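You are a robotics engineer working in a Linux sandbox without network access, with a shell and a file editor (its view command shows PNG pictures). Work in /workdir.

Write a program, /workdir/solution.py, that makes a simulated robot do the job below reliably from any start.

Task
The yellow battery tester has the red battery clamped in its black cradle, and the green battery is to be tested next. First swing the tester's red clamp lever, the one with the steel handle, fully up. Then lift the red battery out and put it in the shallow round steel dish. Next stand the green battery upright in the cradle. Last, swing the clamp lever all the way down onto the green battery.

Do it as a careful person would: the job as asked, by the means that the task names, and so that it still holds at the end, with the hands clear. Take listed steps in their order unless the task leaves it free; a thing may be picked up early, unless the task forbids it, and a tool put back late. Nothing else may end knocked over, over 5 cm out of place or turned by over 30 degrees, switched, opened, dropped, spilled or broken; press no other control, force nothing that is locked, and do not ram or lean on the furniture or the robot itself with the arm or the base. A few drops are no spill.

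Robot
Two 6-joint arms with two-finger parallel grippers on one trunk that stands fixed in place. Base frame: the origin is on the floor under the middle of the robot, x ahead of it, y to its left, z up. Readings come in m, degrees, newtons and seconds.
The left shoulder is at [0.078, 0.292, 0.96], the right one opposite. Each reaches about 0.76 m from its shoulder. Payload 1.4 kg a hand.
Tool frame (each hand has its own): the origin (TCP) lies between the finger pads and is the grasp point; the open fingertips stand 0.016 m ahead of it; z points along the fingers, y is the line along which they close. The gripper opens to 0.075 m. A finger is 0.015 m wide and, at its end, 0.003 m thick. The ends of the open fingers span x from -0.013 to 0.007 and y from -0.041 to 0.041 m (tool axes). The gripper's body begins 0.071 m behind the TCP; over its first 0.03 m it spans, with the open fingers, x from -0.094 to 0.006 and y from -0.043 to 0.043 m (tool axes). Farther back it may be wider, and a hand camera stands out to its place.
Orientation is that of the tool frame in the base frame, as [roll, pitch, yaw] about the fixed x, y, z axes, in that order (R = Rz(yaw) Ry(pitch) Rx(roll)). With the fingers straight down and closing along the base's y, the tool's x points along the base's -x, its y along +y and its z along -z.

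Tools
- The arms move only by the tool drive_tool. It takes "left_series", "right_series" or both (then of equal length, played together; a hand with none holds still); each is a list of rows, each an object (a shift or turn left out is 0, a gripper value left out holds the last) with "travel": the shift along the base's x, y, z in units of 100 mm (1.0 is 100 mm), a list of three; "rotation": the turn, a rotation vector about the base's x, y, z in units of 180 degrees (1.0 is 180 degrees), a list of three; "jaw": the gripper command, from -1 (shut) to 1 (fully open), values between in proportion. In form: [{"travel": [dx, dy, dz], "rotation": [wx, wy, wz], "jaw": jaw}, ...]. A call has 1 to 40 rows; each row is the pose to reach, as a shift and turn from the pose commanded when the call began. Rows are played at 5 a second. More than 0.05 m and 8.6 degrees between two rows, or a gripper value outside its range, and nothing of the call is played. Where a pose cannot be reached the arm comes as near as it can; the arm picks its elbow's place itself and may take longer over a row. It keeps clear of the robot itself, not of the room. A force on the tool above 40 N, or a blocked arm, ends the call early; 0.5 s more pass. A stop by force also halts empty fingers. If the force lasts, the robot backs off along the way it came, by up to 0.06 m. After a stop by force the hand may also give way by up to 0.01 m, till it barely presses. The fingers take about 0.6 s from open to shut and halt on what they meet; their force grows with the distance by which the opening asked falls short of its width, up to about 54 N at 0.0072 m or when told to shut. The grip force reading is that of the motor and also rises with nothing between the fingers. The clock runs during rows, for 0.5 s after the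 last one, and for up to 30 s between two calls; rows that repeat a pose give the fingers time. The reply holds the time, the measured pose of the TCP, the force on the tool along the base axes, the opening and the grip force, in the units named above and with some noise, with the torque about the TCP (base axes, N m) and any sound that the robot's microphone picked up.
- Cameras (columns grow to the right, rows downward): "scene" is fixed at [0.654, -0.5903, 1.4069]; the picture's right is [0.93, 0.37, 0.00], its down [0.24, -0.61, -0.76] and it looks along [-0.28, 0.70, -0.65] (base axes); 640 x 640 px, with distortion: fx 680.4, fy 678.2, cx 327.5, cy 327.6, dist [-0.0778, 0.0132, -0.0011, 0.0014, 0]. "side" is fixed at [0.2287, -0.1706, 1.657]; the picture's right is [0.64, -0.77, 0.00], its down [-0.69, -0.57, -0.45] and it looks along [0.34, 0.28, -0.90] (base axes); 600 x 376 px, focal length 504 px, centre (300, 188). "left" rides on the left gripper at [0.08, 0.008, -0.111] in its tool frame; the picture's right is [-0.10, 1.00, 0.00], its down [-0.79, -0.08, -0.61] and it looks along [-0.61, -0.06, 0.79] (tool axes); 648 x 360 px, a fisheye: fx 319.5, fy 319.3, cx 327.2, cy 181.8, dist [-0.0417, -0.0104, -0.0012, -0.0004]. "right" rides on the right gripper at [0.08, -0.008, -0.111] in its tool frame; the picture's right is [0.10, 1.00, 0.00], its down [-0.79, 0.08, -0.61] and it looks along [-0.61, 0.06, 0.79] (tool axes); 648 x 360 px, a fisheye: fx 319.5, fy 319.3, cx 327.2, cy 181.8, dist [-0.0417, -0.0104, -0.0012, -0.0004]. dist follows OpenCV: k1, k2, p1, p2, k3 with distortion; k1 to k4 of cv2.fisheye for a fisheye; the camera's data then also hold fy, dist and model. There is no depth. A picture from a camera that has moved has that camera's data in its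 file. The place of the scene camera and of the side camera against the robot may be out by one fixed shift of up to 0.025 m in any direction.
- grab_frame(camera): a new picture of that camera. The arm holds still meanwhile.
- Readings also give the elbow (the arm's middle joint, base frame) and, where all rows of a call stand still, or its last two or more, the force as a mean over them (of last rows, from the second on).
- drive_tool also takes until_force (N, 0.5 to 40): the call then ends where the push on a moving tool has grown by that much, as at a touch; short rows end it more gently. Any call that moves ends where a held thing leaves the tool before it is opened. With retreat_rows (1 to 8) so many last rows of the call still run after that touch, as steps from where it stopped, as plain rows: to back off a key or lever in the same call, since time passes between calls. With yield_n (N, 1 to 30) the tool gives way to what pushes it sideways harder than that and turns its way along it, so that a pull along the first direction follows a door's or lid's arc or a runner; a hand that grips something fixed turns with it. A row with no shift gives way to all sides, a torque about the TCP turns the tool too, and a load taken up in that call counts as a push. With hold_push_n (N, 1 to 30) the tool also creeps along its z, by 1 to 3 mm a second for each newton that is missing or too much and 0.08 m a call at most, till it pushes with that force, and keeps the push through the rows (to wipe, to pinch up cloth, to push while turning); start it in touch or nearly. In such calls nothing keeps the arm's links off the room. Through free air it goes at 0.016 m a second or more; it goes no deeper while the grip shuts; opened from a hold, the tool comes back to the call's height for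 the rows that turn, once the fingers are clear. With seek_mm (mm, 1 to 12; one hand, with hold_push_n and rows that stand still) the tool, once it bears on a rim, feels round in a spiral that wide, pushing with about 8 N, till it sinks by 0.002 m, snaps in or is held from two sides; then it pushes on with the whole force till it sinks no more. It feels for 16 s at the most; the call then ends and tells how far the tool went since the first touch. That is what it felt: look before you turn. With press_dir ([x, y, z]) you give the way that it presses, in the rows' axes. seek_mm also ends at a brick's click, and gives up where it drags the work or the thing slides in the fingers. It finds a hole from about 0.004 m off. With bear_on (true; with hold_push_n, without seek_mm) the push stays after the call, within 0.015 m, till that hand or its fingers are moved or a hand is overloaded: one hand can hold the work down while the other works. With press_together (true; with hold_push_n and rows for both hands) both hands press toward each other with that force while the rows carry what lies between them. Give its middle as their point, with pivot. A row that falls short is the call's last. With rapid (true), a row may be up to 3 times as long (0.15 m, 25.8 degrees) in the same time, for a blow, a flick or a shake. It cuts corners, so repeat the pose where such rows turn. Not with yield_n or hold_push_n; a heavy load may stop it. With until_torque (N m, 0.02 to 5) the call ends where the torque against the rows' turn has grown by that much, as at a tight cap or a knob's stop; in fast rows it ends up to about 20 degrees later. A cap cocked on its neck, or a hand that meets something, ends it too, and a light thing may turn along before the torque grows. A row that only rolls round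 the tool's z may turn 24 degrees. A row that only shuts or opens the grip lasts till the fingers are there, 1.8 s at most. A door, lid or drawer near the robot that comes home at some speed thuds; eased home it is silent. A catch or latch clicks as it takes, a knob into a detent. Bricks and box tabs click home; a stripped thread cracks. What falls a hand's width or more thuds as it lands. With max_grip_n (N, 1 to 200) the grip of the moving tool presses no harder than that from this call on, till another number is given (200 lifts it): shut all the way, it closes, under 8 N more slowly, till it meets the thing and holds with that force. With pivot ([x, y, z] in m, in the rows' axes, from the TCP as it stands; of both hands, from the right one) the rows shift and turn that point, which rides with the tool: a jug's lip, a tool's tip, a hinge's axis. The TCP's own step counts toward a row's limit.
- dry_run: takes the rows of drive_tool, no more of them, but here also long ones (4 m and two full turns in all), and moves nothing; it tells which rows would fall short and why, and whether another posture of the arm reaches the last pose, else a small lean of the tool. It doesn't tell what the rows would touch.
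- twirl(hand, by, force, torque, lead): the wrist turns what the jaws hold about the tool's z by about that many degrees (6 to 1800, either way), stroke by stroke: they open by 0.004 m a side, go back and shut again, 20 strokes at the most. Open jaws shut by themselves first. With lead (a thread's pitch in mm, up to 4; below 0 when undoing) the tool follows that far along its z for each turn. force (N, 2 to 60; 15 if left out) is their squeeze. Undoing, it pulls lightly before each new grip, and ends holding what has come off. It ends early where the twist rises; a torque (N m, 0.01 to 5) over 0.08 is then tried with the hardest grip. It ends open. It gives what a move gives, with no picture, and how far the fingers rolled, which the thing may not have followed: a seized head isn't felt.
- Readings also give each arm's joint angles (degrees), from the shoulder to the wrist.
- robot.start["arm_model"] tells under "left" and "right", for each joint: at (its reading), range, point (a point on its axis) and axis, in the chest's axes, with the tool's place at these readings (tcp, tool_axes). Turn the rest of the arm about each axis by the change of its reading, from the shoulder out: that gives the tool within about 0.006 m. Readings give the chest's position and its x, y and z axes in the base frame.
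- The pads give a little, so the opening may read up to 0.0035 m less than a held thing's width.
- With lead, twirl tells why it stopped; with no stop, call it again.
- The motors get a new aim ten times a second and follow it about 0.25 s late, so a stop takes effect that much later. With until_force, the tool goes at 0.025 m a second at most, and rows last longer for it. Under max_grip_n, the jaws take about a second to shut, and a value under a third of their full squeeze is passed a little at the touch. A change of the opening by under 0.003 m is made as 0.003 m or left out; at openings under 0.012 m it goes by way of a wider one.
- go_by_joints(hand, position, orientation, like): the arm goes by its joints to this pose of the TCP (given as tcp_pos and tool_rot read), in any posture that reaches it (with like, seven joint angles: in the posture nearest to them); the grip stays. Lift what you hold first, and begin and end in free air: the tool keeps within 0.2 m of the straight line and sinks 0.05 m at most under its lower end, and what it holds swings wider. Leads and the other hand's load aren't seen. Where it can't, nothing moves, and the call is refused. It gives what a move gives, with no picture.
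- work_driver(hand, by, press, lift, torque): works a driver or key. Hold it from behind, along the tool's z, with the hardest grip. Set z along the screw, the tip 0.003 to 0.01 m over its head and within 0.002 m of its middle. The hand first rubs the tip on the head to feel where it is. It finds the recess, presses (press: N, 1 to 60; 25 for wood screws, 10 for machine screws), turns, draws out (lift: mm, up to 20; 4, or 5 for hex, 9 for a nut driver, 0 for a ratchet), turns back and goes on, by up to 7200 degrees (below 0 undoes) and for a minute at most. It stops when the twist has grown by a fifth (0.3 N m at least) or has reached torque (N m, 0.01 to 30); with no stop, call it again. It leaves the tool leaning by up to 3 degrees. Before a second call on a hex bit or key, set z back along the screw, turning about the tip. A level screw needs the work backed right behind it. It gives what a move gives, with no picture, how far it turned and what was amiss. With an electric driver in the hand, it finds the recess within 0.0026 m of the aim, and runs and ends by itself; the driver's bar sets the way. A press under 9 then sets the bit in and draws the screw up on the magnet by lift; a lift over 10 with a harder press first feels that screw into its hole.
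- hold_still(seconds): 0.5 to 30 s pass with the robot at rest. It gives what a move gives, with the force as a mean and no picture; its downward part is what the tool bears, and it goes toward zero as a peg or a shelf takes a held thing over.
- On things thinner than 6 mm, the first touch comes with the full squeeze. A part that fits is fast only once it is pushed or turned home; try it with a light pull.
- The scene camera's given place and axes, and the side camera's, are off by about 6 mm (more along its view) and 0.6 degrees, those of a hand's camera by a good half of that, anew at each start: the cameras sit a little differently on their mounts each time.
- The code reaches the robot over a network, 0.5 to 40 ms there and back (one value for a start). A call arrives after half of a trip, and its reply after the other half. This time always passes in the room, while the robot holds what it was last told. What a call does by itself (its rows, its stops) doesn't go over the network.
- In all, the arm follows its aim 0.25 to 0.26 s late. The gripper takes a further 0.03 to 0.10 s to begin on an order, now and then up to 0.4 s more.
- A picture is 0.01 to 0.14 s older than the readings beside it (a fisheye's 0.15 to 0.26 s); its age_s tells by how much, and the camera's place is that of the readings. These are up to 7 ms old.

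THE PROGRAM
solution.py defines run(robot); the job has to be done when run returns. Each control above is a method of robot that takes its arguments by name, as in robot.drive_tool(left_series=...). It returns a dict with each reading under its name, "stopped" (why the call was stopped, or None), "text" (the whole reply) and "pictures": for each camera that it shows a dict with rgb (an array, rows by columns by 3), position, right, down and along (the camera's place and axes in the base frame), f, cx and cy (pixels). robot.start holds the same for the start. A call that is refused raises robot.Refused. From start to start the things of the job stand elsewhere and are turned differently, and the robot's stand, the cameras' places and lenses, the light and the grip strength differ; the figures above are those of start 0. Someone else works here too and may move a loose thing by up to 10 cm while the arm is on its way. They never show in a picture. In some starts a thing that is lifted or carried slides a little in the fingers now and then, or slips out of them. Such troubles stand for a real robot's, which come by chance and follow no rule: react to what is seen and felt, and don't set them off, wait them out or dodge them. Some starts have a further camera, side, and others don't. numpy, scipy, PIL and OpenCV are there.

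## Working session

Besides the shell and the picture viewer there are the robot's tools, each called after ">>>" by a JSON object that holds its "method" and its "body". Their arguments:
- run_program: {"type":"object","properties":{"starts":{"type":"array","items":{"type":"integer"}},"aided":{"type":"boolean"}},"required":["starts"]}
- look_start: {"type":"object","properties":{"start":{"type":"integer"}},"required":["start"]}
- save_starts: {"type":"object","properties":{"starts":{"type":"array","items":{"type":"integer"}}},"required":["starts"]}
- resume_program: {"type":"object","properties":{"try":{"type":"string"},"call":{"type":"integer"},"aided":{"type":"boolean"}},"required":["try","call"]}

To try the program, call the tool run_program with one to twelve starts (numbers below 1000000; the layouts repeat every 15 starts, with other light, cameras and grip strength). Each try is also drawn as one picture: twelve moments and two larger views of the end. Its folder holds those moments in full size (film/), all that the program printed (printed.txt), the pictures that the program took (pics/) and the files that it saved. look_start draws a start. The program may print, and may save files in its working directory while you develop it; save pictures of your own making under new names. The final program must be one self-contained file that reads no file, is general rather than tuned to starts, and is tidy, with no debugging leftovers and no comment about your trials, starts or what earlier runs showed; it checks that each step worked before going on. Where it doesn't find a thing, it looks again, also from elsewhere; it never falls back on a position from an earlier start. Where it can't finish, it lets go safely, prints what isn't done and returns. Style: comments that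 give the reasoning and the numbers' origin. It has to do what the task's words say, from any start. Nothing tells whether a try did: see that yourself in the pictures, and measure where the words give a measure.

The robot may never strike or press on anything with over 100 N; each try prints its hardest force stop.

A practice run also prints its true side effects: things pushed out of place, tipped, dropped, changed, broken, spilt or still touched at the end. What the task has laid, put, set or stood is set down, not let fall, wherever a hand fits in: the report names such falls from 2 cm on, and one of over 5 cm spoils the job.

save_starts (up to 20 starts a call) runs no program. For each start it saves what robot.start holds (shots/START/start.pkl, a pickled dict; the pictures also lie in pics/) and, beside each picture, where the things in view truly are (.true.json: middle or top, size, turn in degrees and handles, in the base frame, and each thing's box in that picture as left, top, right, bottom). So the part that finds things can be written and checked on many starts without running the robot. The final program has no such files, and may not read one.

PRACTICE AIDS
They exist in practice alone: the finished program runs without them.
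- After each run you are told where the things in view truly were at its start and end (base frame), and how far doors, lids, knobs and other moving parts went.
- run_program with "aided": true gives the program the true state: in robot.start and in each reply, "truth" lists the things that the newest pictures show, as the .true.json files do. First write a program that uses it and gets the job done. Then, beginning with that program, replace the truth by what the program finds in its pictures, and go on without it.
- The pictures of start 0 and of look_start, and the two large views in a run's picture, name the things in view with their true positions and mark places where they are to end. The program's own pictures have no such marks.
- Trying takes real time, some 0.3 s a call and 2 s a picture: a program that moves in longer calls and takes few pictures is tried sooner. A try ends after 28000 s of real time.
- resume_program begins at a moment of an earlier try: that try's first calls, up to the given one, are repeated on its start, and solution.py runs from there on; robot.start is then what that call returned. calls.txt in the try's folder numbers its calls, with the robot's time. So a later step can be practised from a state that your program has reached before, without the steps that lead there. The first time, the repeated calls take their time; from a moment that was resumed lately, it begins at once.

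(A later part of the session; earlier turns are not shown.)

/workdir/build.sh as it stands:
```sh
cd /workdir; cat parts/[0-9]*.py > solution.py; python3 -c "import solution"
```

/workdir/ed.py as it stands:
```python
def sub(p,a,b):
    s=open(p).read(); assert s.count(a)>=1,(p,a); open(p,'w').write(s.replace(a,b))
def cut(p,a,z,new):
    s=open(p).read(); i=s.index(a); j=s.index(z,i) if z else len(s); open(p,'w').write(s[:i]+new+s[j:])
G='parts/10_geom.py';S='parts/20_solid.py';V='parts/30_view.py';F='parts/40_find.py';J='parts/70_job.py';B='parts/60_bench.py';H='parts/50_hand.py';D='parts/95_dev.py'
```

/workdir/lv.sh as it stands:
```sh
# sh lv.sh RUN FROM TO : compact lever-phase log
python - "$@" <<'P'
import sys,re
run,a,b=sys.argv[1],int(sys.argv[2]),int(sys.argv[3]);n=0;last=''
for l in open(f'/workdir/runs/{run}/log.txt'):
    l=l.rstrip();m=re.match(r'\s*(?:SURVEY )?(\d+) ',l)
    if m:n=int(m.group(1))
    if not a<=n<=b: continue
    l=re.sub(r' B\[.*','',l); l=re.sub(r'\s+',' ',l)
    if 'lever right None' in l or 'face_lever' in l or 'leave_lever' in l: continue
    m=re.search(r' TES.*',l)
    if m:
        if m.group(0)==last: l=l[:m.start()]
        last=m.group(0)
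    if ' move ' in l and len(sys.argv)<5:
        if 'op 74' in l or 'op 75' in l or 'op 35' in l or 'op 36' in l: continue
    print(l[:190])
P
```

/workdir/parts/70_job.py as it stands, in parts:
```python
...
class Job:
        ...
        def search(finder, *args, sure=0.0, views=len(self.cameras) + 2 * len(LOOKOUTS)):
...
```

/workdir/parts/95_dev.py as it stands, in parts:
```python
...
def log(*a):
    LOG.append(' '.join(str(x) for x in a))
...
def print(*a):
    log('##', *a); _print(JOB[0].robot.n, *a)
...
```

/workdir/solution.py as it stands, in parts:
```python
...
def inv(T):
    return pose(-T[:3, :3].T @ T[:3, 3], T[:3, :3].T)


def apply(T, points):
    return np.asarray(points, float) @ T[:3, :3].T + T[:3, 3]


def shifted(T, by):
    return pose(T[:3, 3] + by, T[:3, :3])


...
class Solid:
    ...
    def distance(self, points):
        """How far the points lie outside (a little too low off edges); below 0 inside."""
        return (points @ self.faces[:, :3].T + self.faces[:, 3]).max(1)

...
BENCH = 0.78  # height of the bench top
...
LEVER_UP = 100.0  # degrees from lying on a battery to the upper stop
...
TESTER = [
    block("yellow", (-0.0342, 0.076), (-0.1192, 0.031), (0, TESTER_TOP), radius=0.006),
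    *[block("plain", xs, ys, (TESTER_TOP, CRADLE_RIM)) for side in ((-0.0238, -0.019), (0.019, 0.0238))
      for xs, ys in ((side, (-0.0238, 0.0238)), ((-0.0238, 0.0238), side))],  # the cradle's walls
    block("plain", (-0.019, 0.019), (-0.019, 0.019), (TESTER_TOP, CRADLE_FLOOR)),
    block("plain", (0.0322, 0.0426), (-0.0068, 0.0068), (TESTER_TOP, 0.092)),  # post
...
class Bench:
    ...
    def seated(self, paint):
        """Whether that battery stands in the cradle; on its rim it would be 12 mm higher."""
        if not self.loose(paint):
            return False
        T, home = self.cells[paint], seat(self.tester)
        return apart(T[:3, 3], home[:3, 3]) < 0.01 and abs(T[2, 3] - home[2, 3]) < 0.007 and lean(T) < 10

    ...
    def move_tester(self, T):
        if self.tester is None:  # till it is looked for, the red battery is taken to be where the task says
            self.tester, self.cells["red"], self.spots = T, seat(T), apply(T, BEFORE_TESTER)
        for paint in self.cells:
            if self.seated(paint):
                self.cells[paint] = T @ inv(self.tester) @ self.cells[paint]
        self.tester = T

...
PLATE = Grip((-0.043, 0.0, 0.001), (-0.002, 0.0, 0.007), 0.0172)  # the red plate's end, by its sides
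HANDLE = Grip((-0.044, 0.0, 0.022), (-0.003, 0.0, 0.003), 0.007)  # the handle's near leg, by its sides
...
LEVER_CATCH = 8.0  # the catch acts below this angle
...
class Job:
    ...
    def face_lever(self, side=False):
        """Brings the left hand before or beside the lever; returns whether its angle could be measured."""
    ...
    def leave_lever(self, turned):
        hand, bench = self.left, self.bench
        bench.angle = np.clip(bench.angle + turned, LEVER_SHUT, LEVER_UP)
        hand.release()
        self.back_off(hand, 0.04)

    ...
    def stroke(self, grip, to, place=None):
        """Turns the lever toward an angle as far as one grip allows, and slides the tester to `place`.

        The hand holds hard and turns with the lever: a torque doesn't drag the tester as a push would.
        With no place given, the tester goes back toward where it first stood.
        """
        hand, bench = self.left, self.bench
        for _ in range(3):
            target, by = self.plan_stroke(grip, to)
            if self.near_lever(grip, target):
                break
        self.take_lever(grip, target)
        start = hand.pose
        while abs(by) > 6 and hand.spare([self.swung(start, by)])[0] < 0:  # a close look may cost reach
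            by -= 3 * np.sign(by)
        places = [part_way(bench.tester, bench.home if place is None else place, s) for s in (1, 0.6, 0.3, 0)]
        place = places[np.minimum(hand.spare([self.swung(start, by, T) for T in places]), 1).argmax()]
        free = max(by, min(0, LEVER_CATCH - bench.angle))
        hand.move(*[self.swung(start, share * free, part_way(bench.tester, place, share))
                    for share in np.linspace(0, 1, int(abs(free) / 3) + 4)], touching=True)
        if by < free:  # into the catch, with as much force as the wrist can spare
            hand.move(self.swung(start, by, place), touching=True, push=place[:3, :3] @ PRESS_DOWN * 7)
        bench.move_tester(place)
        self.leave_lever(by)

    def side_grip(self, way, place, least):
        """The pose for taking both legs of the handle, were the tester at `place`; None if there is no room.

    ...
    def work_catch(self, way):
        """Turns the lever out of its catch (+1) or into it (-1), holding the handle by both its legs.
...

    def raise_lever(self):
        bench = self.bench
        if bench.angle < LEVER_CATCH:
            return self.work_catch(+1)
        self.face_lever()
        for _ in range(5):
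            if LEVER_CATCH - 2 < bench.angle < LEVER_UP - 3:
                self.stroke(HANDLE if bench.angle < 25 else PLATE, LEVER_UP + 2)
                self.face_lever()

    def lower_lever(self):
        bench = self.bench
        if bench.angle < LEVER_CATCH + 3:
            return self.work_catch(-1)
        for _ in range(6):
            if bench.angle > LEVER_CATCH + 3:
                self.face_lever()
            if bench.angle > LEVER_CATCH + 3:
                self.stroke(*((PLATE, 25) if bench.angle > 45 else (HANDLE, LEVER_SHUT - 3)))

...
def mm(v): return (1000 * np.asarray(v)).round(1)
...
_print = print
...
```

```bash
cd /workdir; python - <<'P'
import re,glob,numpy as np
E={}
for f in sorted(glob.glob('runs/02[5-8]_*/log.txt')):
    for l in open(f):
        m=re.search(r'lever (\w+) \[([-\d.]+), [\d.]+\]\s+LEV ([-\d.]+)',l)
        if m:
            c,a,t=m.group(1),float(m.group(2)),float(m.group(3))
            E.setdefault((c,'top' if t>95 else 'low' if t<2 else 'mid'),[]).append(a-t)
for k,v in sorted(E.items()): print(k,len(v),np.percentile(v,[0,2,50,98,100]).round(1))
P
sh lv.sh 028_start59 5 50 | cut -c1-150 | grep -v -e 'scene' -e ' side '; echo; sh lv.sh 028_start60 205 258 | cut -c1-150| grep -v -e 'scene loc' -e ' side ' -e find_cells
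```

```text
('left', 'low') 57 [-0.1 -0.1  0.5  1.   1.2]
('left', 'mid') 127 [-2.6 -2.2 -0.6  0.4  0.8]
('left', 'top') 60 [-2.  -1.9 -0.3  1.2  2. ]
('scene', 'low') 57 [-1.4 -0.9 -0.2  1.2  1.3]
('scene', 'mid') 30 [-1.8 -1.4  0.2  1.7  1.9]
('scene', 'top') 134 [-2.  -1.7 -0.7  0.1  0.3]
('side', 'low') 1 [-1.8 -1.8 -1.8 -1.8 -1.8]
('side', 'mid') 1 [-4.5 -4.5 -4.5 -4.5 -4.5]
('side', 'top') 19 [-1.6 -1.6 -1.5 -1.5 -1.5]
 6 left loc tester sh 0.91 n 160 d [21.7 -0.5 12.2] [-1.5 -3.4 -0.2] LEV 1.2 TES [0.62, 0.017, 0.826] -90.0 t0
 8 left loc tester sh 0.99 n 225 d [-0.9 0.2 1.9] [-0. -0.3 0.1] LEV 1.2
 8 lever left [2.16, 0.89] LEV 1.2
 10 left loc tester sh 0.96 n 205 d [ -0.6 -16.4 1.4] [-5.5 0.2 0.2] LEV 1.2
 10 lever left [1.68, 0.97] LEV 1.2
 > stroke [np.float64(1.6832575713822227)]
 11 t40 l move [-49.1 -0.1 124.2] err [-0.1 -0.1 0.9] [0.2 0. 0. ] F [ 0. -0. 2.] My 0.05 op 30.6 str
 12 left loc tester sh 0.93 n 163 d [-6.6 3.2 8.8] [-0.7 0. 0.5] LEV 1.2
 > take_lever []
 target tilt 78 yaw 0
 13 t42 l move [-31.8 -0.1 119.9] err [-0.4 -0.1 0.3] [-0. 0.2 0.2] F [-3. 2. 2.] My -0.05 op 30.6 str
 14 left loc tester sh 0.85 n 133 d [ 0.4 2.4 -0.4] [-0.2 0.2 0.8] LEV 1.2
 15 t44 l move [-10.8 -0.2 114.4] err [-0.9 -0.2 -0.5] [-0.1 -0.1 -0.1] F [-4. 3. 1.] My -0.02 op 30.6 str
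 16 grip 6.9 F 58.8
 17 t48 l move [-18.5 -7.1 111.2] err [-0.5 -0.7 -2. ] [-0.4 0.4 -0.4] F [-3. 3. 1.] My -0.07 op 6.9 str [ 0.1 0. -0.2 0. 0.6 -0.1]
 18 t49 l move [-11.4 -0.8 111.1] err [ 0.1 -0. -0.1] [-0. 0.1 0. ] F [-3. 4. 1.] My -0.08 op 6.9 str
 20 t52 l move [-50.6 -0.3 118.3] err [-0.2 0.1 -1.6] [ 0. 0.3 -0.1] F [ 4. -3. -2.] My 0.03 op 32.9 str
 TESTER off home [-6.4 -3.1] 8.6
 23 left loc tester sh 0.95 n 191 d [16.3 2.9 -8.6] [ 2.4 -3.7 -1.9] LEV 1.2 TES [0.62, 0.018, 0.826] -82.0 t0
 23 lever left [1.75, 0.89] LEV 1.2
 > hold_tester []
 25 right loc tester sh 0.97 n 173 d [11.6 18.7 -4.5] [-0.9 -2. 5.4] LEV 1.2
 27 right loc tester sh 0.98 n 244 d [-0.6 0. 2.2] [ 0.1 -0.1 -0.3] LEV 1.2
 28 t74 r move [-31.3 -66.8 73.6] err [ 0.8 -1.2 1.4] [-0.1 0.3 -0. ] F [-6. -4. 0.] My 0.03 op 0.0 str
 29 right loc tester sh 0.97 n 285 d [-0.4 -0.3 0.7] [-0.2 -0. -0.2] LEV 1.2
 30 t76 r move [-22.6 -54. 47.5] err [0.1 0.7 1.4] [ 0.1 -0. -0.1] F [-5. -3. 2.] My 0.04 op 0.0 str
 31 right loc tester sh 0.95 n 299 d [0. 0.2 0.1] [ 0. 0. -0.] LEV 1.2
 32 t78 r move [-20.7 -55.5 39.3] err [ 2.2 -0.5 3.2] [ 0.4 -0.8 -0.1] F [ 1. -0. 2.] My 0.04 op 0.0 str [0. 0.5 0. 0. 0. 0. ]
 33 t79 r move [-21.2 -53.4 38.1] err [-0.8 2. -1.2] [-0.1 -0. 0.1] F [-3. -2. 5.] My 0.04 op 0.0 str [0.3 2. 1.1 2.1 0.6 0. ]
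 34 t80 r move [-20.4 -50.3 36.7] err [ 0.3 3.2 -1.4] [ 0.3 -0.3 0.6] F [-1. -0. 9.] My 0.04 op 0.0 str [0.6 4.1 2.2 4.5 1.1 0.1]
 35 t84 l move [ 7.5 34.4 135.1] err [3.7 0.7 1.8] [ 0.1 -0.7 0.2] F [-5. 0. -0.] My 0.03 op 63.7 str
 36 left loc tester sh 0.79 n 142 d [-1.1 8. 1.7] [ 2.2 -1.4 -0.7] LEV 1.2
 > take_lever []
 target tilt 60 yaw -82
 37 t86 l move [ 5.2 19.4 124.5] err [-0.8 0.4 0.1] [0.2 0.1 0.2] F [-4. 1. 1.] My -0.02 op 63.7 str
 38 left loc tester sh 0.85 n 187 d [-1.2 -3.1 -0.3] [-0.3 0.1 0.2] LEV 1.2
 39 t88 l move [ 10. -0.5 115.4] err [ 1.4 -0.3 2. ] [ 0.1 -0.2 -0. ] F [-1. 1. 0.] My 0.07 op 63.7 str
 40 t90 l move [ 10.3 -0.5 115. ] err [ 1.7 -0.2 1.6] [-0.3 -0.4 -0. ] F [ 2. -0. -0.] My 0.00 op 63.7 str
 41 t91 l move [ 8.3 0.1 112.5] err [-0.3 0.1 -0.9] [-0. 0.2 0.1] F [ 6. -1. -0.] My -0.04 op 63.7 str
 42 grip 47.1 F 59.4
## Trouble: the fingers shut to 47 mm, which isn't the lever's width
 > withdraw []
 44 t96 l move [ 3.8 35.7 140.6] err [-0.2 0.3 -3.6] [ 0.3 0.2 -0.2] F [ 5. -1. -0.] My -0.01 op 73.1 str
 45 t97 r move [-16.3 -50.5 39.4] err [ 2.9 -1.3 2.7] [ 0.4 -0.4 -0.2] F [ 1. 1. -0.] My -0.06 op 0.0 str
 46 t99 r move [-36.8 -73.8 74.6] err [-1.3 -1.2 -4. ] [-0.3 0.4 -0.1] F [ 4. 3. -1.] My -0.03 op 0.0 str
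 48 t111 l move [-276.1 419.1 248.4] err [ 0. -0.3 -1.6] [-0.5 0.7 -0.4] F [-1. -1. -3.] My -0.06 op 73.1 str
 50 t122 r move [-398.9 -412. 246.5] err [-2. -0.4 -3.5] [ 0.3 1. -0.2] F [-2. 3. -2.] My -0.06 op 0.0 str

 205 t434 l move [ -0.7 -3.9 115.9] err [-2.6 3.2 -4.5] [0.6 1.2 0.3] F [1. 0. 2.] My 0.13 op 16.9 str [ 0.1 0.1 0. -1.3 0. -0.1]
 206 t435 l move [ -6. 2.9 115.5] err [ 0.3 0.4 -0.4] [ 0. -0.1 0.1] F [-2. 1. 1.] My 0.00 op 16.9 str
 208 t439 l move [-43.2 2.3 128.1] err [ 1.2 -0. 0.9] [ 0.3 -0.1 -0.2] F [ 4. -0. -0.] My 0.07 op 42.9 str
 TESTER off home [-5.6 5.9] 1.5
 211 left loc tester sh 0.98 n 230 d [-1.2 1.1 0.3] [ 0. -0.3 -1. ] LEV 37.8 TES [0.616, 0.036, 0.826] -89.0 t0
 211 lever left [37.04, 0.98] LEV 37.8
 > stroke [-1.8]
 212 t448 l move [-17.1 1. 167.5] err [-1.2 1. -0.5] [ 0.2 0.3 -0. ] F [-6. 2. -1.] My 0.05 op 31.0 str
 213 left loc tester sh 0.87 n 152 d [ 1. -1.4 -0.4] [ 0.4 -0.1 0.3] LEV 37.8
 > take_lever []
 target tilt 42 yaw 0
 214 t450 l move [ -6.7 1. 154.4] err [-2.9 0.9 -0.2] [ 0.2 0.2 -0. ] F [-6. 2. 0.] My 0.08 op 31.0 str
 215 t451 l move [ -2.7 -1.2 154.7] err [ 1.2 -1.2 0.1] [ 0. -0.1 -0.1] F [-6. 3. -1.] My -0.03 op 31.0 str
 216 left loc tester sh 0.88 n 149 d [ 0.4 -0.2 0.3] [ 0.1 -0.1 0.1] LEV 37.8
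 217 t453 l move [ 12.1 0.3 140.5] err [1.2 0.3 2.3] [-0.1 -0. 0.2] F [-4. 2. -1.] My -0.02 op 31.0 str
 218 t454 l move [ 11.1 -1.9 140.2] err [ 0.2 -1.9 2. ] [-0. -0.2 -0.1] F [ 3. -2. -0.] My -0.03 op 31.0 str
 219 t456 l move [ 10.2 0.5 137.5] err [-0.7 0.5 -0.7] [ 0.2 0.1 -0. ] F [ 6. -3. 1.] My 0.04 op 31.0 str
 220 grip 7.0 F 54.1
 221 t463 l move [ -3.6 -2. 115.1] err [-1.7 3.1 -4. ] [0.4 1.1 0.2] F [0. 0. 1.] My 0.12 op 7.0 str [ 0.2 0. 0. -1.2 0. -0.2]
 222 t465 l move [ -5.1 -1.1 109.9] err [-1.5 4. -5.8] [ 0.7 1.2 -0. ] F [-0. 1. 8.] My 0.02 op 7.0 str [ 0.1 2.7 1.6 5.6 -0.7 0.1]
 223 t466 l move [-10.1 4.3 111.2] err [ 0.6 -0.3 1.3] [-0.4 -0.5 0.1] F [ 1. -1. 2.] My 0.15 op 7.0 str
 225 t470 l move [-48.7 5.3 122. ] err [0. 1. 0.2] [-0.2 0.2 0.1] F [ 4. -2. -2.] My 0.03 op 33.0 str
 > withdraw []
 227 t481 l move [-344.1 352.4 248.2] err [-0.3 0.5 -1.8] [0.1 0.1 0.2] F [-2. -3. -1.] My -0.04 op 33.0 str
 228 lever scene [7.98, 0.97] LEV 8.7
 228 dish scene [ -86.8 -263.5 0. ] 0.72
SURVEY 228 tester [587.3 73.6 780. ] 1.1 lev 8.0 {'red': (array([ -80.4, -262.4, 33.7]), 2), 'green': (array([ 2.2, -0.2, 56.1]), 0)} dish [ -86.8 -26
 TESTER off home [-5.8 6.1] 1.2
## Step: swing the lever down
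 > work_catch [-1]
 230 left loc tester sh 0.92 n 195 d [-13.9 -19.1 6.5] [-4.1 3.1 -1. ] LEV 8.7 TES [0.616, 0.036, 0.826] -89.0 t0
 230 lever left [9.21, 0.85] LEV 8.7
 231 t499 l move [ 6. 37.2 133. ] err [ 0. -0.5 3.7] [ 0.3 -0.5 0.1] F [-6. -1. 1.] My -0.02 op 63.6 str
 232 left loc tester sh 0.76 n 117 d [ 1.2 -1. 6.4] [-0.3 1.6 0. ] LEV 8.7
 > take_lever []
 target tilt 72 yaw -82
 233 t501 l move [ 5.5 19. 126. ] err [-2.9 -1.8 2.3] [-0.2 0.6 0. ] F [-4. 0. 0.] My 0.01 op 63.6 str
 234 t502 l move [ 8.9 21.4 121.9] err [ 0.4 0.6 -1.8] [ 0.1 0.2 -0.1] F [-5. -0. 0.] My 0.07 op 63.6 str
 235 left loc tester sh 0.79 n 131 d [ 0.8 -0.1 -0.7] [-0.3 -0.2 0.2] LEV 8.7
 236 t505 l move [ 11.2 0.3 122.8] err [-0.2 0.3 5.9] [-0.3 -0.5 -0.3] F [1. 1. 1.] My 0.03 op 63.6 str
 237 t506 l move [ 11.2 -0.5 114.3] err [-0.2 -0.5 -2.6] [-0.1 0.2 0.1] F [-3. 1. 2.] My 0.03 op 63.6 str
 238 t507 l move [ 11.8 0.3 114. ] err [ 0.4 0.3 -2.9] [-0. 0.1 0.1] F [-4. -1. 0.] My 0.01 op 63.6 str
 239 t508 l move [ 11.8 -0.2 116.2] err [ 0.4 -0.2 -0.7] [-0.1 -0. 0. ] F [ 4. -1. -2.] My -0.02 op 63.6 str
 240 grip 41.1 F 53.8
 241 t510 l move [ 11.9 1.5 116. ] err [ 2. 1.6 -1.2] [ 0.4 -0.8 0.1] F [ 5. -0. 1.] My 0.06 op 41.1 str [-0.1 0.5 0.5 -0.6 1.7 -0.7]
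 242 t512 l move [ 12.9 2.2 114.9] err [ 1.2 0.7 -0.9] [ 0.2 -0.6 -0. ] F [ 3. -0. 2.] My 0.11 op 40.9 str [-0.1 1. 0.4 -0.7 2.5 -1.4]
 243 t513 l move [ 13.9 2.9 114.1] err [ 1.2 0.8 -0.6] [ 0.3 -0.6 0.1] F [5. 0. 4.] My 0.11 op 40.9 str [-0.1 1.3 0.6 -0.8 3.3 -1.9]
 244 t514 l move [ 16.4 3.7 112.5] err [ 2.6 0.8 -1.4] [ 0.7 -0.9 -0.2] F [2. 0. 5.] My 0.25 op 40.9 str [-0.2 1. 2.2 -2.1 4.1 -1.5]
 245 t515 l move [ 18.4 4.3 111.3] err [ 2.2 0.7 -1. ] [ 0.3 -1.2 -0. ] F [3. 0. 5.] My 0.32 op 40.9 str [-0.2 2. 0.9 -1.1 4.9 -2.6]
 246 t516 l move [ 18.6 4.2 110.9] err [ 0.4 -0.1 -0.2] [0.2 0.2 0. ] F [-1. -1. 6.] My 0.53 op 40.9 str [-0.3 2.1 1.7 -1.7 5.7 -3.1]
 247 t517 l move [ 18.1 5. 110.7] err [-0.4 0.7 -0. ] [-0. 0. 0.1] F [ 0. -1. 7.] My 0.73 op 40.9 str [-0.3 2.7 1.2 -1.2 6.5 -3.7]
 ! heard: click
 248 t518 l move [ 17.7 5.1 110.6] err [-0.3 0.1 0.1] [0.1 0.2 0.1] F [1. 1. 8.] My 0.81 op 40.9 str [-0.4 3. 1.6 -1.7 7.2 -4.1]
 249 t520 l move [ 17.6 5.4 110.5] err [0. 0.3 0.1] [-0. 0.3 0.1] F [-2. 0. 8.] My 0.83 op 40.9 str [-0.4 3.2 1.9 -1.8 8. -4.6]
 250 t521 l move [ 17.1 5.3 110.1] err [-0.4 -0.1 -0.2] [-0.1 -0. 0.1] F [-1. 1. 10.] My 0.91 op 40.9 str [-0.4 3.7 1.7 -1.5 8.8 -5.1]
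 251 t522 l move [ 17. 5.5 109.9] err [ 0. 0.2 -0. ] [ 0.1 0.4 -0. ] F [ 1. 0. 11.] My 1.02 op 40.9 str [-0.5 3.7 2.7 -2.4 9.5 -5.3]
 252 t524 l move [ 14.5 2.3 112.9] err [-2.4 -3.2 3. ] [-0.7 0. -0.3] F [ 6. -0. 0.] My 0.11 op 40.9 str
 254 t527 l move [ 7.6 38.7 125.9] err [ 0.1 -1.3 0.8] [-0.1 0.1 0. ] F [ 1. -1. -2.] My -0.03 op 67.1 str
 > withdraw []
 255 t530 l move [ -0.4 75.9 144.6] err [-1. -0.2 -5.6] [-0. 0.8 0.1] F [-3. -2. -1.] My 0.00 op 67.1 str
 257 t541 l move [-331.8 351.7 251.3] err [-1. -1. 1.3] [-0. 0.4 -0.1] F [-2. -2. -3.] My -0.04 op 67.1 str
 258 lever scene [0.82, 1.0] LEV 1.2
 258 dish scene [ -90.7 -268.1 0. ] 0.72
SURVEY 258 tester [597.5 76.1 780. ] -0.3 lev 0.8 {'red': (array([ -84.3, -266.8, 33.7]), 2), 'green': (array([ 2.4, 0. , 56.4]), 0)} dish [ -90.7 -26
 TESTER off home [4.4 8.6] -0.2
## Done: the red battery is in the dish, and the green one is clamped in the cradle.
```

```bash
cd /workdir; python - <<'P'
from ed import *
cut(J,'    def raise_lever(self):','    def lower_lever','''    def raise_lever(self):
        """The angle is measured to 2 degrees, so the lever is up once a stroke has also aimed past its stop."""
        bench, past = self.bench, False
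        if bench.angle < LEVER_CATCH:
            return self.work_catch(+1)
        self.face_lever()
        for _ in range(5):
            if LEVER_CATCH - 2 < bench.angle < LEVER_UP - (3 if past else 0.5):
                past = self.stroke(HANDLE if bench.angle < 25 else PLATE, LEVER_UP + 2) > LEVER_UP + 1
                self.face_lever()

''')
sub(J,'''        With no place given, the tester goes back toward where it first stood.
''','''        With no place given, the tester goes back toward where it first stood. Returns the angle aimed at.
''')
sub(J,'''        bench.move_tester(place)
        self.leave_lever(by)
''','''        bench.move_tester(place)
        aimed = bench.angle + by
        self.leave_lever(by)
        return aimed
''')
P
cat > exp/e9.py <<'P'
# shifts the belief about the tester or the dish after one survey, as if someone had moved the thing
_sv = Job.survey; S9 = {'n': 0}
def sv(j):
    _sv(j); b = j.bench; s = j.robot.start
    rng = np.random.default_rng(int(s['pictures']['scene']['position'][0] * 1e4) % 99991)
    k = rng.choice([0, 0, 1, 2, 3, 4])
    def d():
        a = rng.uniform(0, 6.28); return rng.uniform(.03, .1) * np.array([np.cos(a), np.sin(a), 0])
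    if S9['n'] == k:
        for _ in range(99):
            v = d(); T = shifted(b.tester, v)
            far = lambda p: TESTER[0].distance(apply(inv(T), [[p[0], p[1], BENCH + .01]]))[0]
            if T[0, 3] < .6 and far(b.dish) > .07 and (b.seated('green') or far(b.cells['green'][:3, 3]) > .03): break
        b.move_tester(T); b.home = shifted(b.home, v); log('MOVED tester', mm(v)); _print('moved tester', k, mm(v))
    S9['n'] += 1
Job.survey = sv
_pk9 = Job.pick
def pk9(j, h, paint, grip):
    _pk9(j, h, paint, grip)
    if paint == 'red' and 'dish' not in S9:
        S9['dish'] = 1; rng = np.random.default_rng(int(j.robot.start['pictures']['scene']['position'][1] * 1e4) % 99991); b = j.bench
        for _ in range(99):
            a = rng.uniform(0, 6.28); v = rng.uniform(.03, .1) * np.array([np.cos(a), np.sin(a), 0]); p = b.dish + v
            if .27 < p[0] < .56 and TESTER[0].distance(apply(inv(b.tester), [[p[0], p[1], BENCH + .01]]))[0] > .07: break
        b.dish = p; log('MOVED dish', mm(v)); _print('moved dish', mm(v))
Job.pick = pk9
P
sh build.sh; python t_plan.py - 1 | cut -c1-220; cat parts/[0-9]*.py exp/e9.py > solution.py; python3 -c "import solution"
```

```text
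0 0  T [0.6  0.07] G [0.   0.09] D [ 0.51 -0.18] l50/-22 l45/-13 [52/35 y-54] S-77(0,0)/72>15 H78>49 P78>84 P78>100 P48>71 P42>36 H42>7 S-82(0,0)/65>1 minspare 1  [] 0 Done: the red battery is in the dish, and the green 
1 0  T [0.5  0.14] G [-0.14  0.15] D [ 0.37 -0.18] l45/10 l45/43 [52/35 y-54] S-82(0,0)/65>15 H78>73 P78>100 P24>48 P54>25 H48>7 S-87(0,0)/65>1 minspare 1  [] 0 Done: the red battery is in the dish, and the green one is 
2 0  T [ 0.55 -0.04] G [0.   0.12] D [ 0.46 -0.26] r54/13 l45/-24 [52/35 y-54] S-77(0,0)/60>15 H78>44 P78>73 P78>100 P48>71 P48>42 H48>14 H60>7 S-87(0,0)/65>1 minspare 1  [] 0 Done: the red battery is in the dish, and th
3 0  T [0.55 0.01] G [0.   0.12] D [ 0.46 -0.21] l50/0 l50/-19 [52/35 y-54] S-77(0,0)/60>15 H78>55 P78>90 P78>100 P42>65 P36>25 H48>7 S-87(0,0)/65>1 minspare 1  [] 0 Done: the red battery is in the dish, and the green on
4 0  T [0.5  0.15] G [-0.03  0.15] D [ 0.31 -0.01] l45/11 l45/0 [45/49 y-55] S-82(0,0)/60>15 H78>73 P78>100 P17>42 H30>7 S-87(0,0)/65>1 minspare 1  [] 0 Done: the red battery is in the dish, and the green one is clamped 
5 0  T [0.55 0.1 ] G [-0.08  0.09] D [ 0.38 -0.17] l45/-6 r50/49 [52/35 y-54] S-82(0,0)/72>15 H78>61 P78>100 P30>53 P48>25 H48>7 S-87(0,0)/65>1 minspare -0  [] 0 Done: the red battery is in the dish, and the green one is
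6 0  T [0.45 0.12] G [-0.07 -0.01] D [ 0.29 -0.15] l45/-10 l45/-31 [52/35 y-54] S-87(0,0)/65>15 H78>78 P72>100 P12>36 H36>7 S-87(0,0)/65>1 minspare 1  [] 0 Done: the red battery is in the dish, and the green one is clamp
7 0  T [0.5  0.04] G [-0.04  0.2 ] D [ 0.37 -0.07] l50/0 l50/-9 [38/64 y-54] S-87(0,0)/65>15 H78>61 P78>100 P30>53 P48>25 H48>7 S-87(0,0)/65>1 minspare 2  [] 0 Done: the red battery is in the dish, and the green one is c
8 0  T [0.5  0.09] G [-0.07  0.07] D [ 0.35 -0.19] l45/-10 l45/-20 [52/35 y-54] S-87(0,0)/65>15 H78>67 P78>100 P24>48 P54>25 H48>7 S-87(0,0)/65>1 minspare 1  [] 0 Done: the red battery is in the dish, and the green one i
9 0  T [0.55 0.16] G [0.   0.12] D [ 0.46 -0.06] l50/0 l50/-2 [52/35 y-54] S-77(0,0)/60>15 H78>67 P78>100 P30>53 P48>25 H48>7 S-82(0,0)/65>1 minspare 2  [] 0 Done: the red battery is in the dish, and the green one is cla
10 0  T [0.5  0.18] G [-0.03  0.15] D [ 0.29 -0.09] l50/0 l50/3 [52/35 y-54] S-77(0,0)/60>15 H78>73 P78>100 P17>42 H30>7 S-87(0,0)/65>1 minspare 2  [] 0 Done: the red battery is in the dish, and the green one is clamped 
11 0  T [0.5  0.06] G [0.   0.12] D [ 0.41 -0.16] l50/1 r50/47 [52/35 y-54] S-87(0,0)/60>15 H78>67 P78>100 P30>53 P48>25 H48>7 S-87(0,0)/65>1 minspare 1  [] 0 Done: the red battery is in the dish, and the green one is cl
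12 0  T [0.5 0.1] G [-0.03  0.15] D [ 0.41 -0.26] l50/-9 l45/-7 [52/35 y-54] S-87(0,0)/60>15 H78>67 P78>100 P24>48 P54>25 H48>7 S-87(0,0)/65>1 minspare 1  [] 0 Done: the red battery is in the dish, and the green one is c
13 0  T [0.6  0.11] G [0.   0.12] D [ 0.51 -0.11] l45/10 l45/-7 H78>1 [45/59 y-58] S-77(-7,9)/65>15 H78>55 P78>90 P78>100 P42>65 P36>25 H48>7 S-82(0,0)/65>1 minspare 1  [] 0 Done: the red battery is in the dish, and the 
14 0  T [0.6  0.06] G [0.   0.12] D [ 0.51 -0.16] l45/-8 l45/-12 H78>1 [45/59 y-58] S-77(-7,9)/65>15 H78>49 P78>84 P78>100 P48>71 P42>36 H42>7 S-87(0,0)/78>1 minspare 1  [] 0 Done: the red battery is in the dish, and the
```

>>> {"method": "run_program", "body": {"starts": [62,63,64,65,66,67], "aided": true}}

```text
start 62: the program ran to its end; ended at 590 s after 265 calls; force stops 0; side effects: none; picture: runs/029_start62/film.png
truly, at the start (base frame, m): battery tester contact arm middle [0.559, -0.039, 0.884], turned to 1.2 degrees (shut 0.0, open 100.0); torch battery middle [0.549, -0.039, 0.837], turned -90.0 degrees; steel parts dish middle [0.46, -0.26, 0.793], turned -90.0 degrees; torch battery middle [0.55, 0.08, 0.81], turned -90.0 degrees; battery tester cradle top [0.549, -0.039, 0.807], turned -90.0 degrees; battery tester test button middle [0.537, -0.123, 0.811], slid to -0.0 (shut 0.0, open 0.005); battery tester middle [0.57, -0.083, 0.826], turned -90.0 degrees; dry ball bearing middle [0.6, -0.32, 0.787], turned -90.0 degrees; combination spanner middle [0.56, 0.282, 0.783], turned -90.0 degrees
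truly, at the end (base frame, m): battery tester contact arm middle [0.533, -0.048, 0.884], turned to 1.2 degrees (shut 0.0, open 100.0); torch battery middle [0.465, -0.257, 0.814], turned -112.0 degrees; steel parts dish middle [0.46, -0.26, 0.793], turned -90.0 degrees; torch battery middle [0.526, -0.051, 0.837], turned -51.0 degrees; battery tester cradle top [0.523, -0.049, 0.807], turned -89.0 degrees; combination spanner middle [0.56, 0.282, 0.783], turned -90.0 degrees; dry ball bearing middle [0.6, -0.32, 0.787], turned -90.0 degrees; battery tester test button middle [0.513, -0.133, 0.811], slid to -0.0 (shut 0.0, open 0.005)
truly, parts that move: battery tester contact arm turns from 0 (shut) to 100 (open) degrees: 1.2 at the start, 0.9 to 100 on the way, 1.2 at the end; battery tester test button slides from 0 (shut) to 5 (open) mm: -0 at the start, -0 to -0 on the way, -0 at the end; bearing packer lid turns from 0 (shut) to 100 (open) degrees: -0 at the start, -0 to -0 on the way, -0 at the end; bearing packer lever turns from 0 (shut) to 14 (open) degrees: -0 at the start, -0 to -0 on the way, -0 at the end
4 Step: swing the lever up
62 Step: swing the lever up
moved tester 2 [-52.8 -29.1   0. ]
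128 Step: put the red battery in the dish
130 Trouble: the right camera doesn't see the tester where it was
132 Step: put the red battery in the dish
moved dish [32.9 12.5  0. ]
144 Trouble: the red battery left the fingers
148 Step: put the red battery in the dish
174 Step: stand the green battery in the cradle
204 Step: swing the lever down
265 Done: the red battery is in the dish, and the green one is clamped in the cradle.

start 63: the program ran to its end; ended at 537 s after 235 calls; force stops 0; side effects: none; picture: runs/029_start63/film.png
truly, at the start (base frame, m): battery tester contact arm middle [0.559, 0.011, 0.884], turned to 1.2 degrees (shut 0.0, open 100.0); torch battery middle [0.549, 0.011, 0.837], turned -90.0 degrees; steel parts dish middle [0.46, -0.21, 0.793], turned -90.0 degrees; torch battery middle [0.55, 0.13, 0.81], turned -90.0 degrees; battery tester cradle top [0.549, 0.011, 0.807], turned -90.0 degrees; battery tester test button middle [0.537, -0.073, 0.811], slid to -0.0 (shut 0.0, open 0.005); battery tester middle [0.57, -0.033, 0.826], turned -90.0 degrees; combination spanner middle [0.56, 0.332, 0.783], turned -90.0 degrees; new spark plug middle [0.66, 0.175, 0.829], turned -90.0 degrees; cylinder head middle [0.66, 0.22, 0.799], turned -90.0 degrees; dry ball bearing middle [0.6, -0.27, 0.787], turned -90.0 degrees
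truly, at the end (base frame, m): battery tester contact arm middle [0.52, 0.024, 0.884], turned to 1.2 degrees (shut 0.0, open 100.0); torch battery middle [0.469, -0.207, 0.814], turned -161.0 degrees; steel parts dish middle [0.46, -0.21, 0.793], turned -90.0 degrees; torch battery middle [0.513, 0.022, 0.837], turned -70.0 degrees; battery tester cradle top [0.511, 0.024, 0.807], turned -90.0 degrees; combination spanner middle [0.56, 0.332, 0.783], turned -90.0 degrees; dry ball bearing middle [0.6, -0.27, 0.787], turned -90.0 degrees; sanding block middle [0.59, -0.63, 0.797], turned -90.0 degrees
truly, parts that move: battery tester contact arm turns from 0 (shut) to 100 (open) degrees: 1.2 at the start, 1.1 to 100 on the way, 1.2 at the end; battery tester test button slides from 0 (shut) to 5 (open) mm: -0 at the start, -0 to -0 on the way, -0 at the end; bearing packer lid turns from 0 (shut) to 100 (open) degrees: -0 at the start, -0 to -0 on the way, -0 at the end; bearing packer lever turns from 0 (shut) to 14 (open) degrees: -0 at the start, -0 to -0 on the way, -0 at the end
moved tester 0 [-67.4  15.7   0. ]
4 Step: swing the lever up
6 Trouble: the left camera doesn't see the tester where it was
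8 Step: swing the lever up
61 Step: swing the lever up
106 Step: put the red battery in the dish
moved dish [ 62.7 -47.2   0. ]
133 Step: put the red battery in the dish
160 Step: stand the green battery in the cradle
191 Step: swing the lever down
235 Done: the red battery is in the dish, and the green one is clamped in the cradle.

start 64: the program ran to its end; ended at 410 s after 185 calls; force stops 0; side effects: none; picture: runs/029_start64/film.png
truly, at the start (base frame, m): battery tester contact arm middle [0.509, 0.154, 0.884], turned to 1.2 degrees (shut 0.0, open 100.0); torch battery middle [0.499, 0.154, 0.837], turned -90.0 degrees; steel parts dish middle [0.313, -0.014, 0.793], turned 157.0 degrees; torch battery middle [0.466, 0.301, 0.81], turned -177.0 degrees; battery tester cradle top [0.5, 0.154, 0.807], turned -90.0 degrees; dry ball bearing middle [0.55, -0.127, 0.787], turned -90.0 degrees; bearing packer lever middle [0.648, -0.332, 0.876], turned to -0.0 degrees (shut 0.0, open 14.0); bearing packer lid middle [0.646, -0.232, 0.827], turned to -0.0 degrees (shut 0.0, open 100.0); bearing packer middle [0.67, -0.277, 0.809], turned -90.0 degrees; sanding block middle [0.54, -0.53, 0.797], turned -90.0 degrees; battery tester test button middle [0.487, 0.07, 0.811], slid to -0.0 (shut 0.0, open 0.005); battery tester middle [0.521, 0.11, 0.826], turned -90.0 degrees; polishing pad middle [0.65, -0.53, 0.794]; scouring pad middle [0.6, -0.64, 0.795]; new spark plug middle [0.61, 0.318, 0.829], turned -90.0 degrees; combination spanner middle [0.51, 0.475, 0.783], turned -90.0 degrees
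truly, at the end (base frame, m): battery tester contact arm middle [0.507, 0.16, 0.884], turned to 1.2 degrees (shut 0.0, open 100.0); torch battery middle [0.321, -0.023, 0.814], turned -156.0 degrees; steel parts dish middle [0.313, -0.014, 0.793], turned 157.0 degrees; torch battery middle [0.5, 0.16, 0.837], turned 169.0 degrees; battery tester cradle top [0.498, 0.16, 0.807], turned -90.0 degrees; combination spanner middle [0.51, 0.475, 0.783], turned -90.0 degrees; sanding block middle [0.54, -0.53, 0.797], turned -90.0 degrees; old spark plug middle [0.61, 0.408, 0.829], turned -90.0 degrees; new spark plug middle [0.61, 0.318, 0.829], turned -90.0 degrees; cylinder head middle [0.61, 0.363, 0.799], turned -90.0 degrees; bearing packer lever middle [0.648, -0.332, 0.876], turned to -0.0 degrees (shut 0.0, open 14.0)
truly, parts that move: battery tester contact arm turns from 0 (shut) to 100 (open) degrees: 1.2 at the start, 1 to 100 on the way, 1.2 at the end; bearing packer lever turns from 0 (shut) to 14 (open) degrees: -0 at the start, -0 to -0 on the way, -0 at the end; bearing packer lid turns from 0 (shut) to 100 (open) degrees: -0 at the start, -0 to -0 on the way, -0 at the end; battery tester test button slides from 0 (shut) to 5 (open) mm: -0 at the start, -0 to -0 on the way, -0 at the end
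moved tester 0 [ 15.5 -70.2   0. ]
4 Step: swing the lever up
6 Trouble: the left camera doesn't see the tester where it was
8 Step: swing the lever up
47 Step: swing the lever up
79 Step: put the red battery in the dish
moved dish [-2.6 79.6  0. ]
109 Step: stand the green battery in the cradle
139 Step: swing the lever down
185 Done: the red battery is in the dish, and the green one is clamped in the cradle.

start 65: the program ran to its end; ended at 433 s after 185 calls; force stops 0; side effects: none; picture: runs/029_start65/film.png
truly, at the start (base frame, m): battery tester contact arm middle [0.559, 0.102, 0.884], turned to 1.1 degrees (shut 0.0, open 100.0); torch battery middle [0.549, 0.102, 0.837], turned -90.0 degrees; steel parts dish middle [0.375, -0.169, 0.793], turned 133.0 degrees; torch battery middle [0.472, 0.188, 0.81], turned 32.0 degrees; battery tester cradle top [0.55, 0.102, 0.807], turned -90.0 degrees; battery tester test button middle [0.537, 0.018, 0.811], slid to -0.0 (shut 0.0, open 0.005); battery tester middle [0.571, 0.058, 0.826], turned -90.0 degrees; dry ball bearing middle [0.6, -0.179, 0.787], turned -90.0 degrees; new spark plug middle [0.66, 0.266, 0.829], turned -90.0 degrees; combination spanner middle [0.56, 0.423, 0.783], turned -90.0 degrees
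truly, at the end (base frame, m): battery tester contact arm middle [0.552, 0.107, 0.884], turned to 1.2 degrees (shut 0.0, open 100.0); torch battery middle [0.379, -0.168, 0.814], turned -138.0 degrees; steel parts dish middle [0.375, -0.169, 0.793], turned 133.0 degrees; torch battery middle [0.546, 0.106, 0.837], turned 43.0 degrees; battery tester cradle top [0.543, 0.107, 0.807], turned -87.0 degrees; combination spanner middle [0.56, 0.423, 0.783], turned -90.0 degrees; sanding block middle [0.59, -0.58, 0.797], turned -90.0 degrees
truly, parts that move: battery tester contact arm turns from 0 (shut) to 100 (open) degrees: 1.1 at the start, 0.8 to 100 on the way, 1.2 at the end; battery tester test button slides from 0 (shut) to 5 (open) mm: -0 at the start, -0 to -0 on the way, -0 at the end; bearing packer lid turns from 0 (shut) to 100 (open) degrees: -0 at the start, -0 to -0 on the way, -0 at the end; bearing packer lever turns from 0 (shut) to 14 (open) degrees: -0 at the start, -0 to -0 on the way, -0 at the end
4 Step: swing the lever up
moved tester 1 [33.7 62.9  0. ]
44 Step: swing the lever up
46 Trouble: the left camera doesn't see the tester where it was
48 Step: swing the lever up
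81 Step: put the red battery in the dish
moved dish [-41.5 -80.1   0. ]
111 Step: stand the green battery in the cradle
139 Step: swing the lever down
185 Done: the red battery is in the dish, and the green one is clamped in the cradle.

start 66: the program ran to its end; ended at 637 s after 278 calls; force stops 0; side effects: none; picture: runs/029_start66/film.png
truly, at the start (base frame, m): battery tester contact arm middle [0.459, 0.118, 0.884], turned to 1.1 degrees (shut 0.0, open 100.0); torch battery middle [0.449, 0.118, 0.837], turned -90.0 degrees; steel parts dish middle [0.287, -0.153, 0.793], turned 179.0 degrees; torch battery middle [0.376, 0.11, 0.81], turned 9.0 degrees; battery tester cradle top [0.45, 0.118, 0.807], turned -90.0 degrees; dry ball bearing middle [0.5, -0.163, 0.787], turned -90.0 degrees; bearing packer lid middle [0.596, -0.268, 0.827], turned to -0.0 degrees (shut 0.0, open 100.0); bearing packer lever middle [0.598, -0.368, 0.876], turned to -0.0 degrees (shut 0.0, open 14.0); bearing packer middle [0.62, -0.313, 0.809], turned -90.0 degrees; battery tester test button middle [0.437, 0.034, 0.811], slid to -0.0 (shut 0.0, open 0.005); sanding block middle [0.49, -0.58, 0.797], turned -90.0 degrees; battery tester middle [0.47, 0.074, 0.826], turned -90.0 degrees; new spark plug middle [0.56, 0.282, 0.829], turned -90.0 degrees; polishing pad middle [0.6, -0.58, 0.794]; cylinder head middle [0.56, 0.327, 0.799], turned -90.0 degrees; old spark plug middle [0.56, 0.372, 0.829], turned -90.0 degrees
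truly, at the end (base frame, m): battery tester contact arm middle [0.475, 0.133, 0.884], turned to 1.2 degrees (shut 0.0, open 100.0); torch battery middle [0.295, -0.155, 0.814], turned -154.0 degrees; steel parts dish middle [0.287, -0.153, 0.793], turned 179.0 degrees; torch battery middle [0.468, 0.131, 0.837], turned 18.0 degrees; battery tester cradle top [0.466, 0.133, 0.807], turned -90.0 degrees; combination spanner middle [0.46, 0.439, 0.783], turned -90.0 degrees; sanding block middle [0.49, -0.58, 0.797], turned -90.0 degrees; old spark plug middle [0.56, 0.372, 0.829], turned -90.0 degrees; bearing packer lever middle [0.598, -0.368, 0.876], turned to -0.0 degrees (shut 0.0, open 14.0); new spark plug middle [0.56, 0.282, 0.829], turned -90.0 degrees; cylinder head middle [0.56, 0.327, 0.799], turned -90.0 degrees; socket middle [0.58, 0.46, 0.797], turned -90.0 degrees; bearing packer lid middle [0.596, -0.268, 0.827], turned to -0.0 degrees (shut 0.0, open 100.0); polishing pad middle [0.6, -0.58, 0.794]; dry ball bearing middle [0.5, -0.163, 0.787], turned -90.0 degrees; bearing packer middle [0.62, -0.313, 0.809], turned -90.0 degrees
truly, parts that move: battery tester contact arm turns from 0 (shut) to 100 (open) degrees: 1.1 at the start, 1 to 100 on the way, 1.2 at the end; bearing packer lid turns from 0 (shut) to 100 (open) degrees: -0 at the start, -0 to -0 on the way, -0 at the end; bearing packer lever turns from 0 (shut) to 14 (open) degrees: -0 at the start, -0 to -0 on the way, -0 at the end; battery tester test button slides from 0 (shut) to 5 (open) mm: -0 at the start, -0 to -0 on the way, -0 at the end
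4 Step: swing the lever up
42 Step: swing the lever up
74 Step: put the red battery in the dish
moved dish [ 44.  -11.7   0. ]
104 Step: stand the green battery in the cradle
moved tester 4 [28.3 34.7  0. ]
133 Step: swing the lever down
135 Trouble: the left camera doesn't see the tester where it was
137 Step: swing the lever down
170 Step: swing the lever up
206 Step: swing the lever down
222 Step: swing the lever up
261 Step: swing the lever down
278 Done: the red battery is in the dish, and the green one is clamped in the cradle.

start 67: the program ran to its end; ended at 452 s after 205 calls; force stops 0; side effects: none; picture: runs/029_start67/film.png
truly, at the start (base frame, m): battery tester contact arm middle [0.509, 0.038, 0.884], turned to 1.2 degrees (shut 0.0, open 100.0); torch battery middle [0.5, 0.038, 0.837], turned -90.0 degrees; steel parts dish middle [0.366, -0.067, 0.793], turned -122.0 degrees; torch battery middle [0.46, 0.234, 0.81], turned 9.0 degrees; battery tester cradle top [0.5, 0.038, 0.807], turned -90.0 degrees; battery tester test button middle [0.487, -0.046, 0.811], slid to -0.0 (shut 0.0, open 0.005); battery tester middle [0.521, -0.006, 0.826], turned -90.0 degrees; combination spanner middle [0.51, 0.359, 0.783], turned -90.0 degrees; new spark plug middle [0.61, 0.202, 0.829], turned -90.0 degrees; old spark plug middle [0.61, 0.292, 0.829], turned -90.0 degrees; cylinder head middle [0.61, 0.247, 0.799], turned -90.0 degrees; dry ball bearing middle [0.55, -0.243, 0.787], turned -90.0 degrees
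truly, at the end (base frame, m): battery tester contact arm middle [0.51, 0.042, 0.884], turned to 1.2 degrees (shut 0.0, open 100.0); torch battery middle [0.368, -0.059, 0.814], turned -154.0 degrees; steel parts dish middle [0.366, -0.067, 0.793], turned -122.0 degrees; torch battery middle [0.503, 0.042, 0.837], turned 35.0 degrees; battery tester cradle top [0.5, 0.042, 0.807], turned -87.0 degrees; combination spanner middle [0.51, 0.359, 0.783], turned -90.0 degrees; sanding block middle [0.54, -0.63, 0.797], turned -90.0 degrees; bearing packer lever middle [0.648, -0.448, 0.876], turned to -0.0 degrees (shut 0.0, open 14.0); old spark plug middle [0.61, 0.292, 0.829], turned -90.0 degrees; dry ball bearing middle [0.55, -0.243, 0.787], turned -90.0 degrees; socket middle [0.63, 0.41, 0.797], turned -90.0 degrees; bearing packer lid middle [0.646, -0.348, 0.827], turned to -0.0 degrees (shut 0.0, open 100.0); cylinder head middle [0.61, 0.247, 0.799], turned -90.0 degrees
truly, parts that move: battery tester contact arm turns from 0 (shut) to 100 (open) degrees: 1.2 at the start, 1 to 100 on the way, 1.2 at the end; battery tester test button slides from 0 (shut) to 5 (open) mm: -0 at the start, -0 to -0 on the way, -0 at the end; bearing packer lever turns from 0 (shut) to 14 (open) degrees: -0 at the start, -0 to -0 on the way, -0 at the end; bearing packer lid turns from 0 (shut) to 100 (open) degrees: -0 at the start, -0 to -0 on the way, -0 at the end
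4 Step: swing the lever up
moved tester 1 [ 31.2 -76.5   0. ]
47 Step: swing the lever up
50 Trouble: the left camera doesn't see the tester where it was
53 Step: swing the lever up
86 Step: put the red battery in the dish
moved dish [  7.  -66.6   0. ]
122 Step: stand the green battery in the cradle
150 Step: swing the lever down
205 Done: the red battery is in the dish, and the green one is clamped in the cradle.
```

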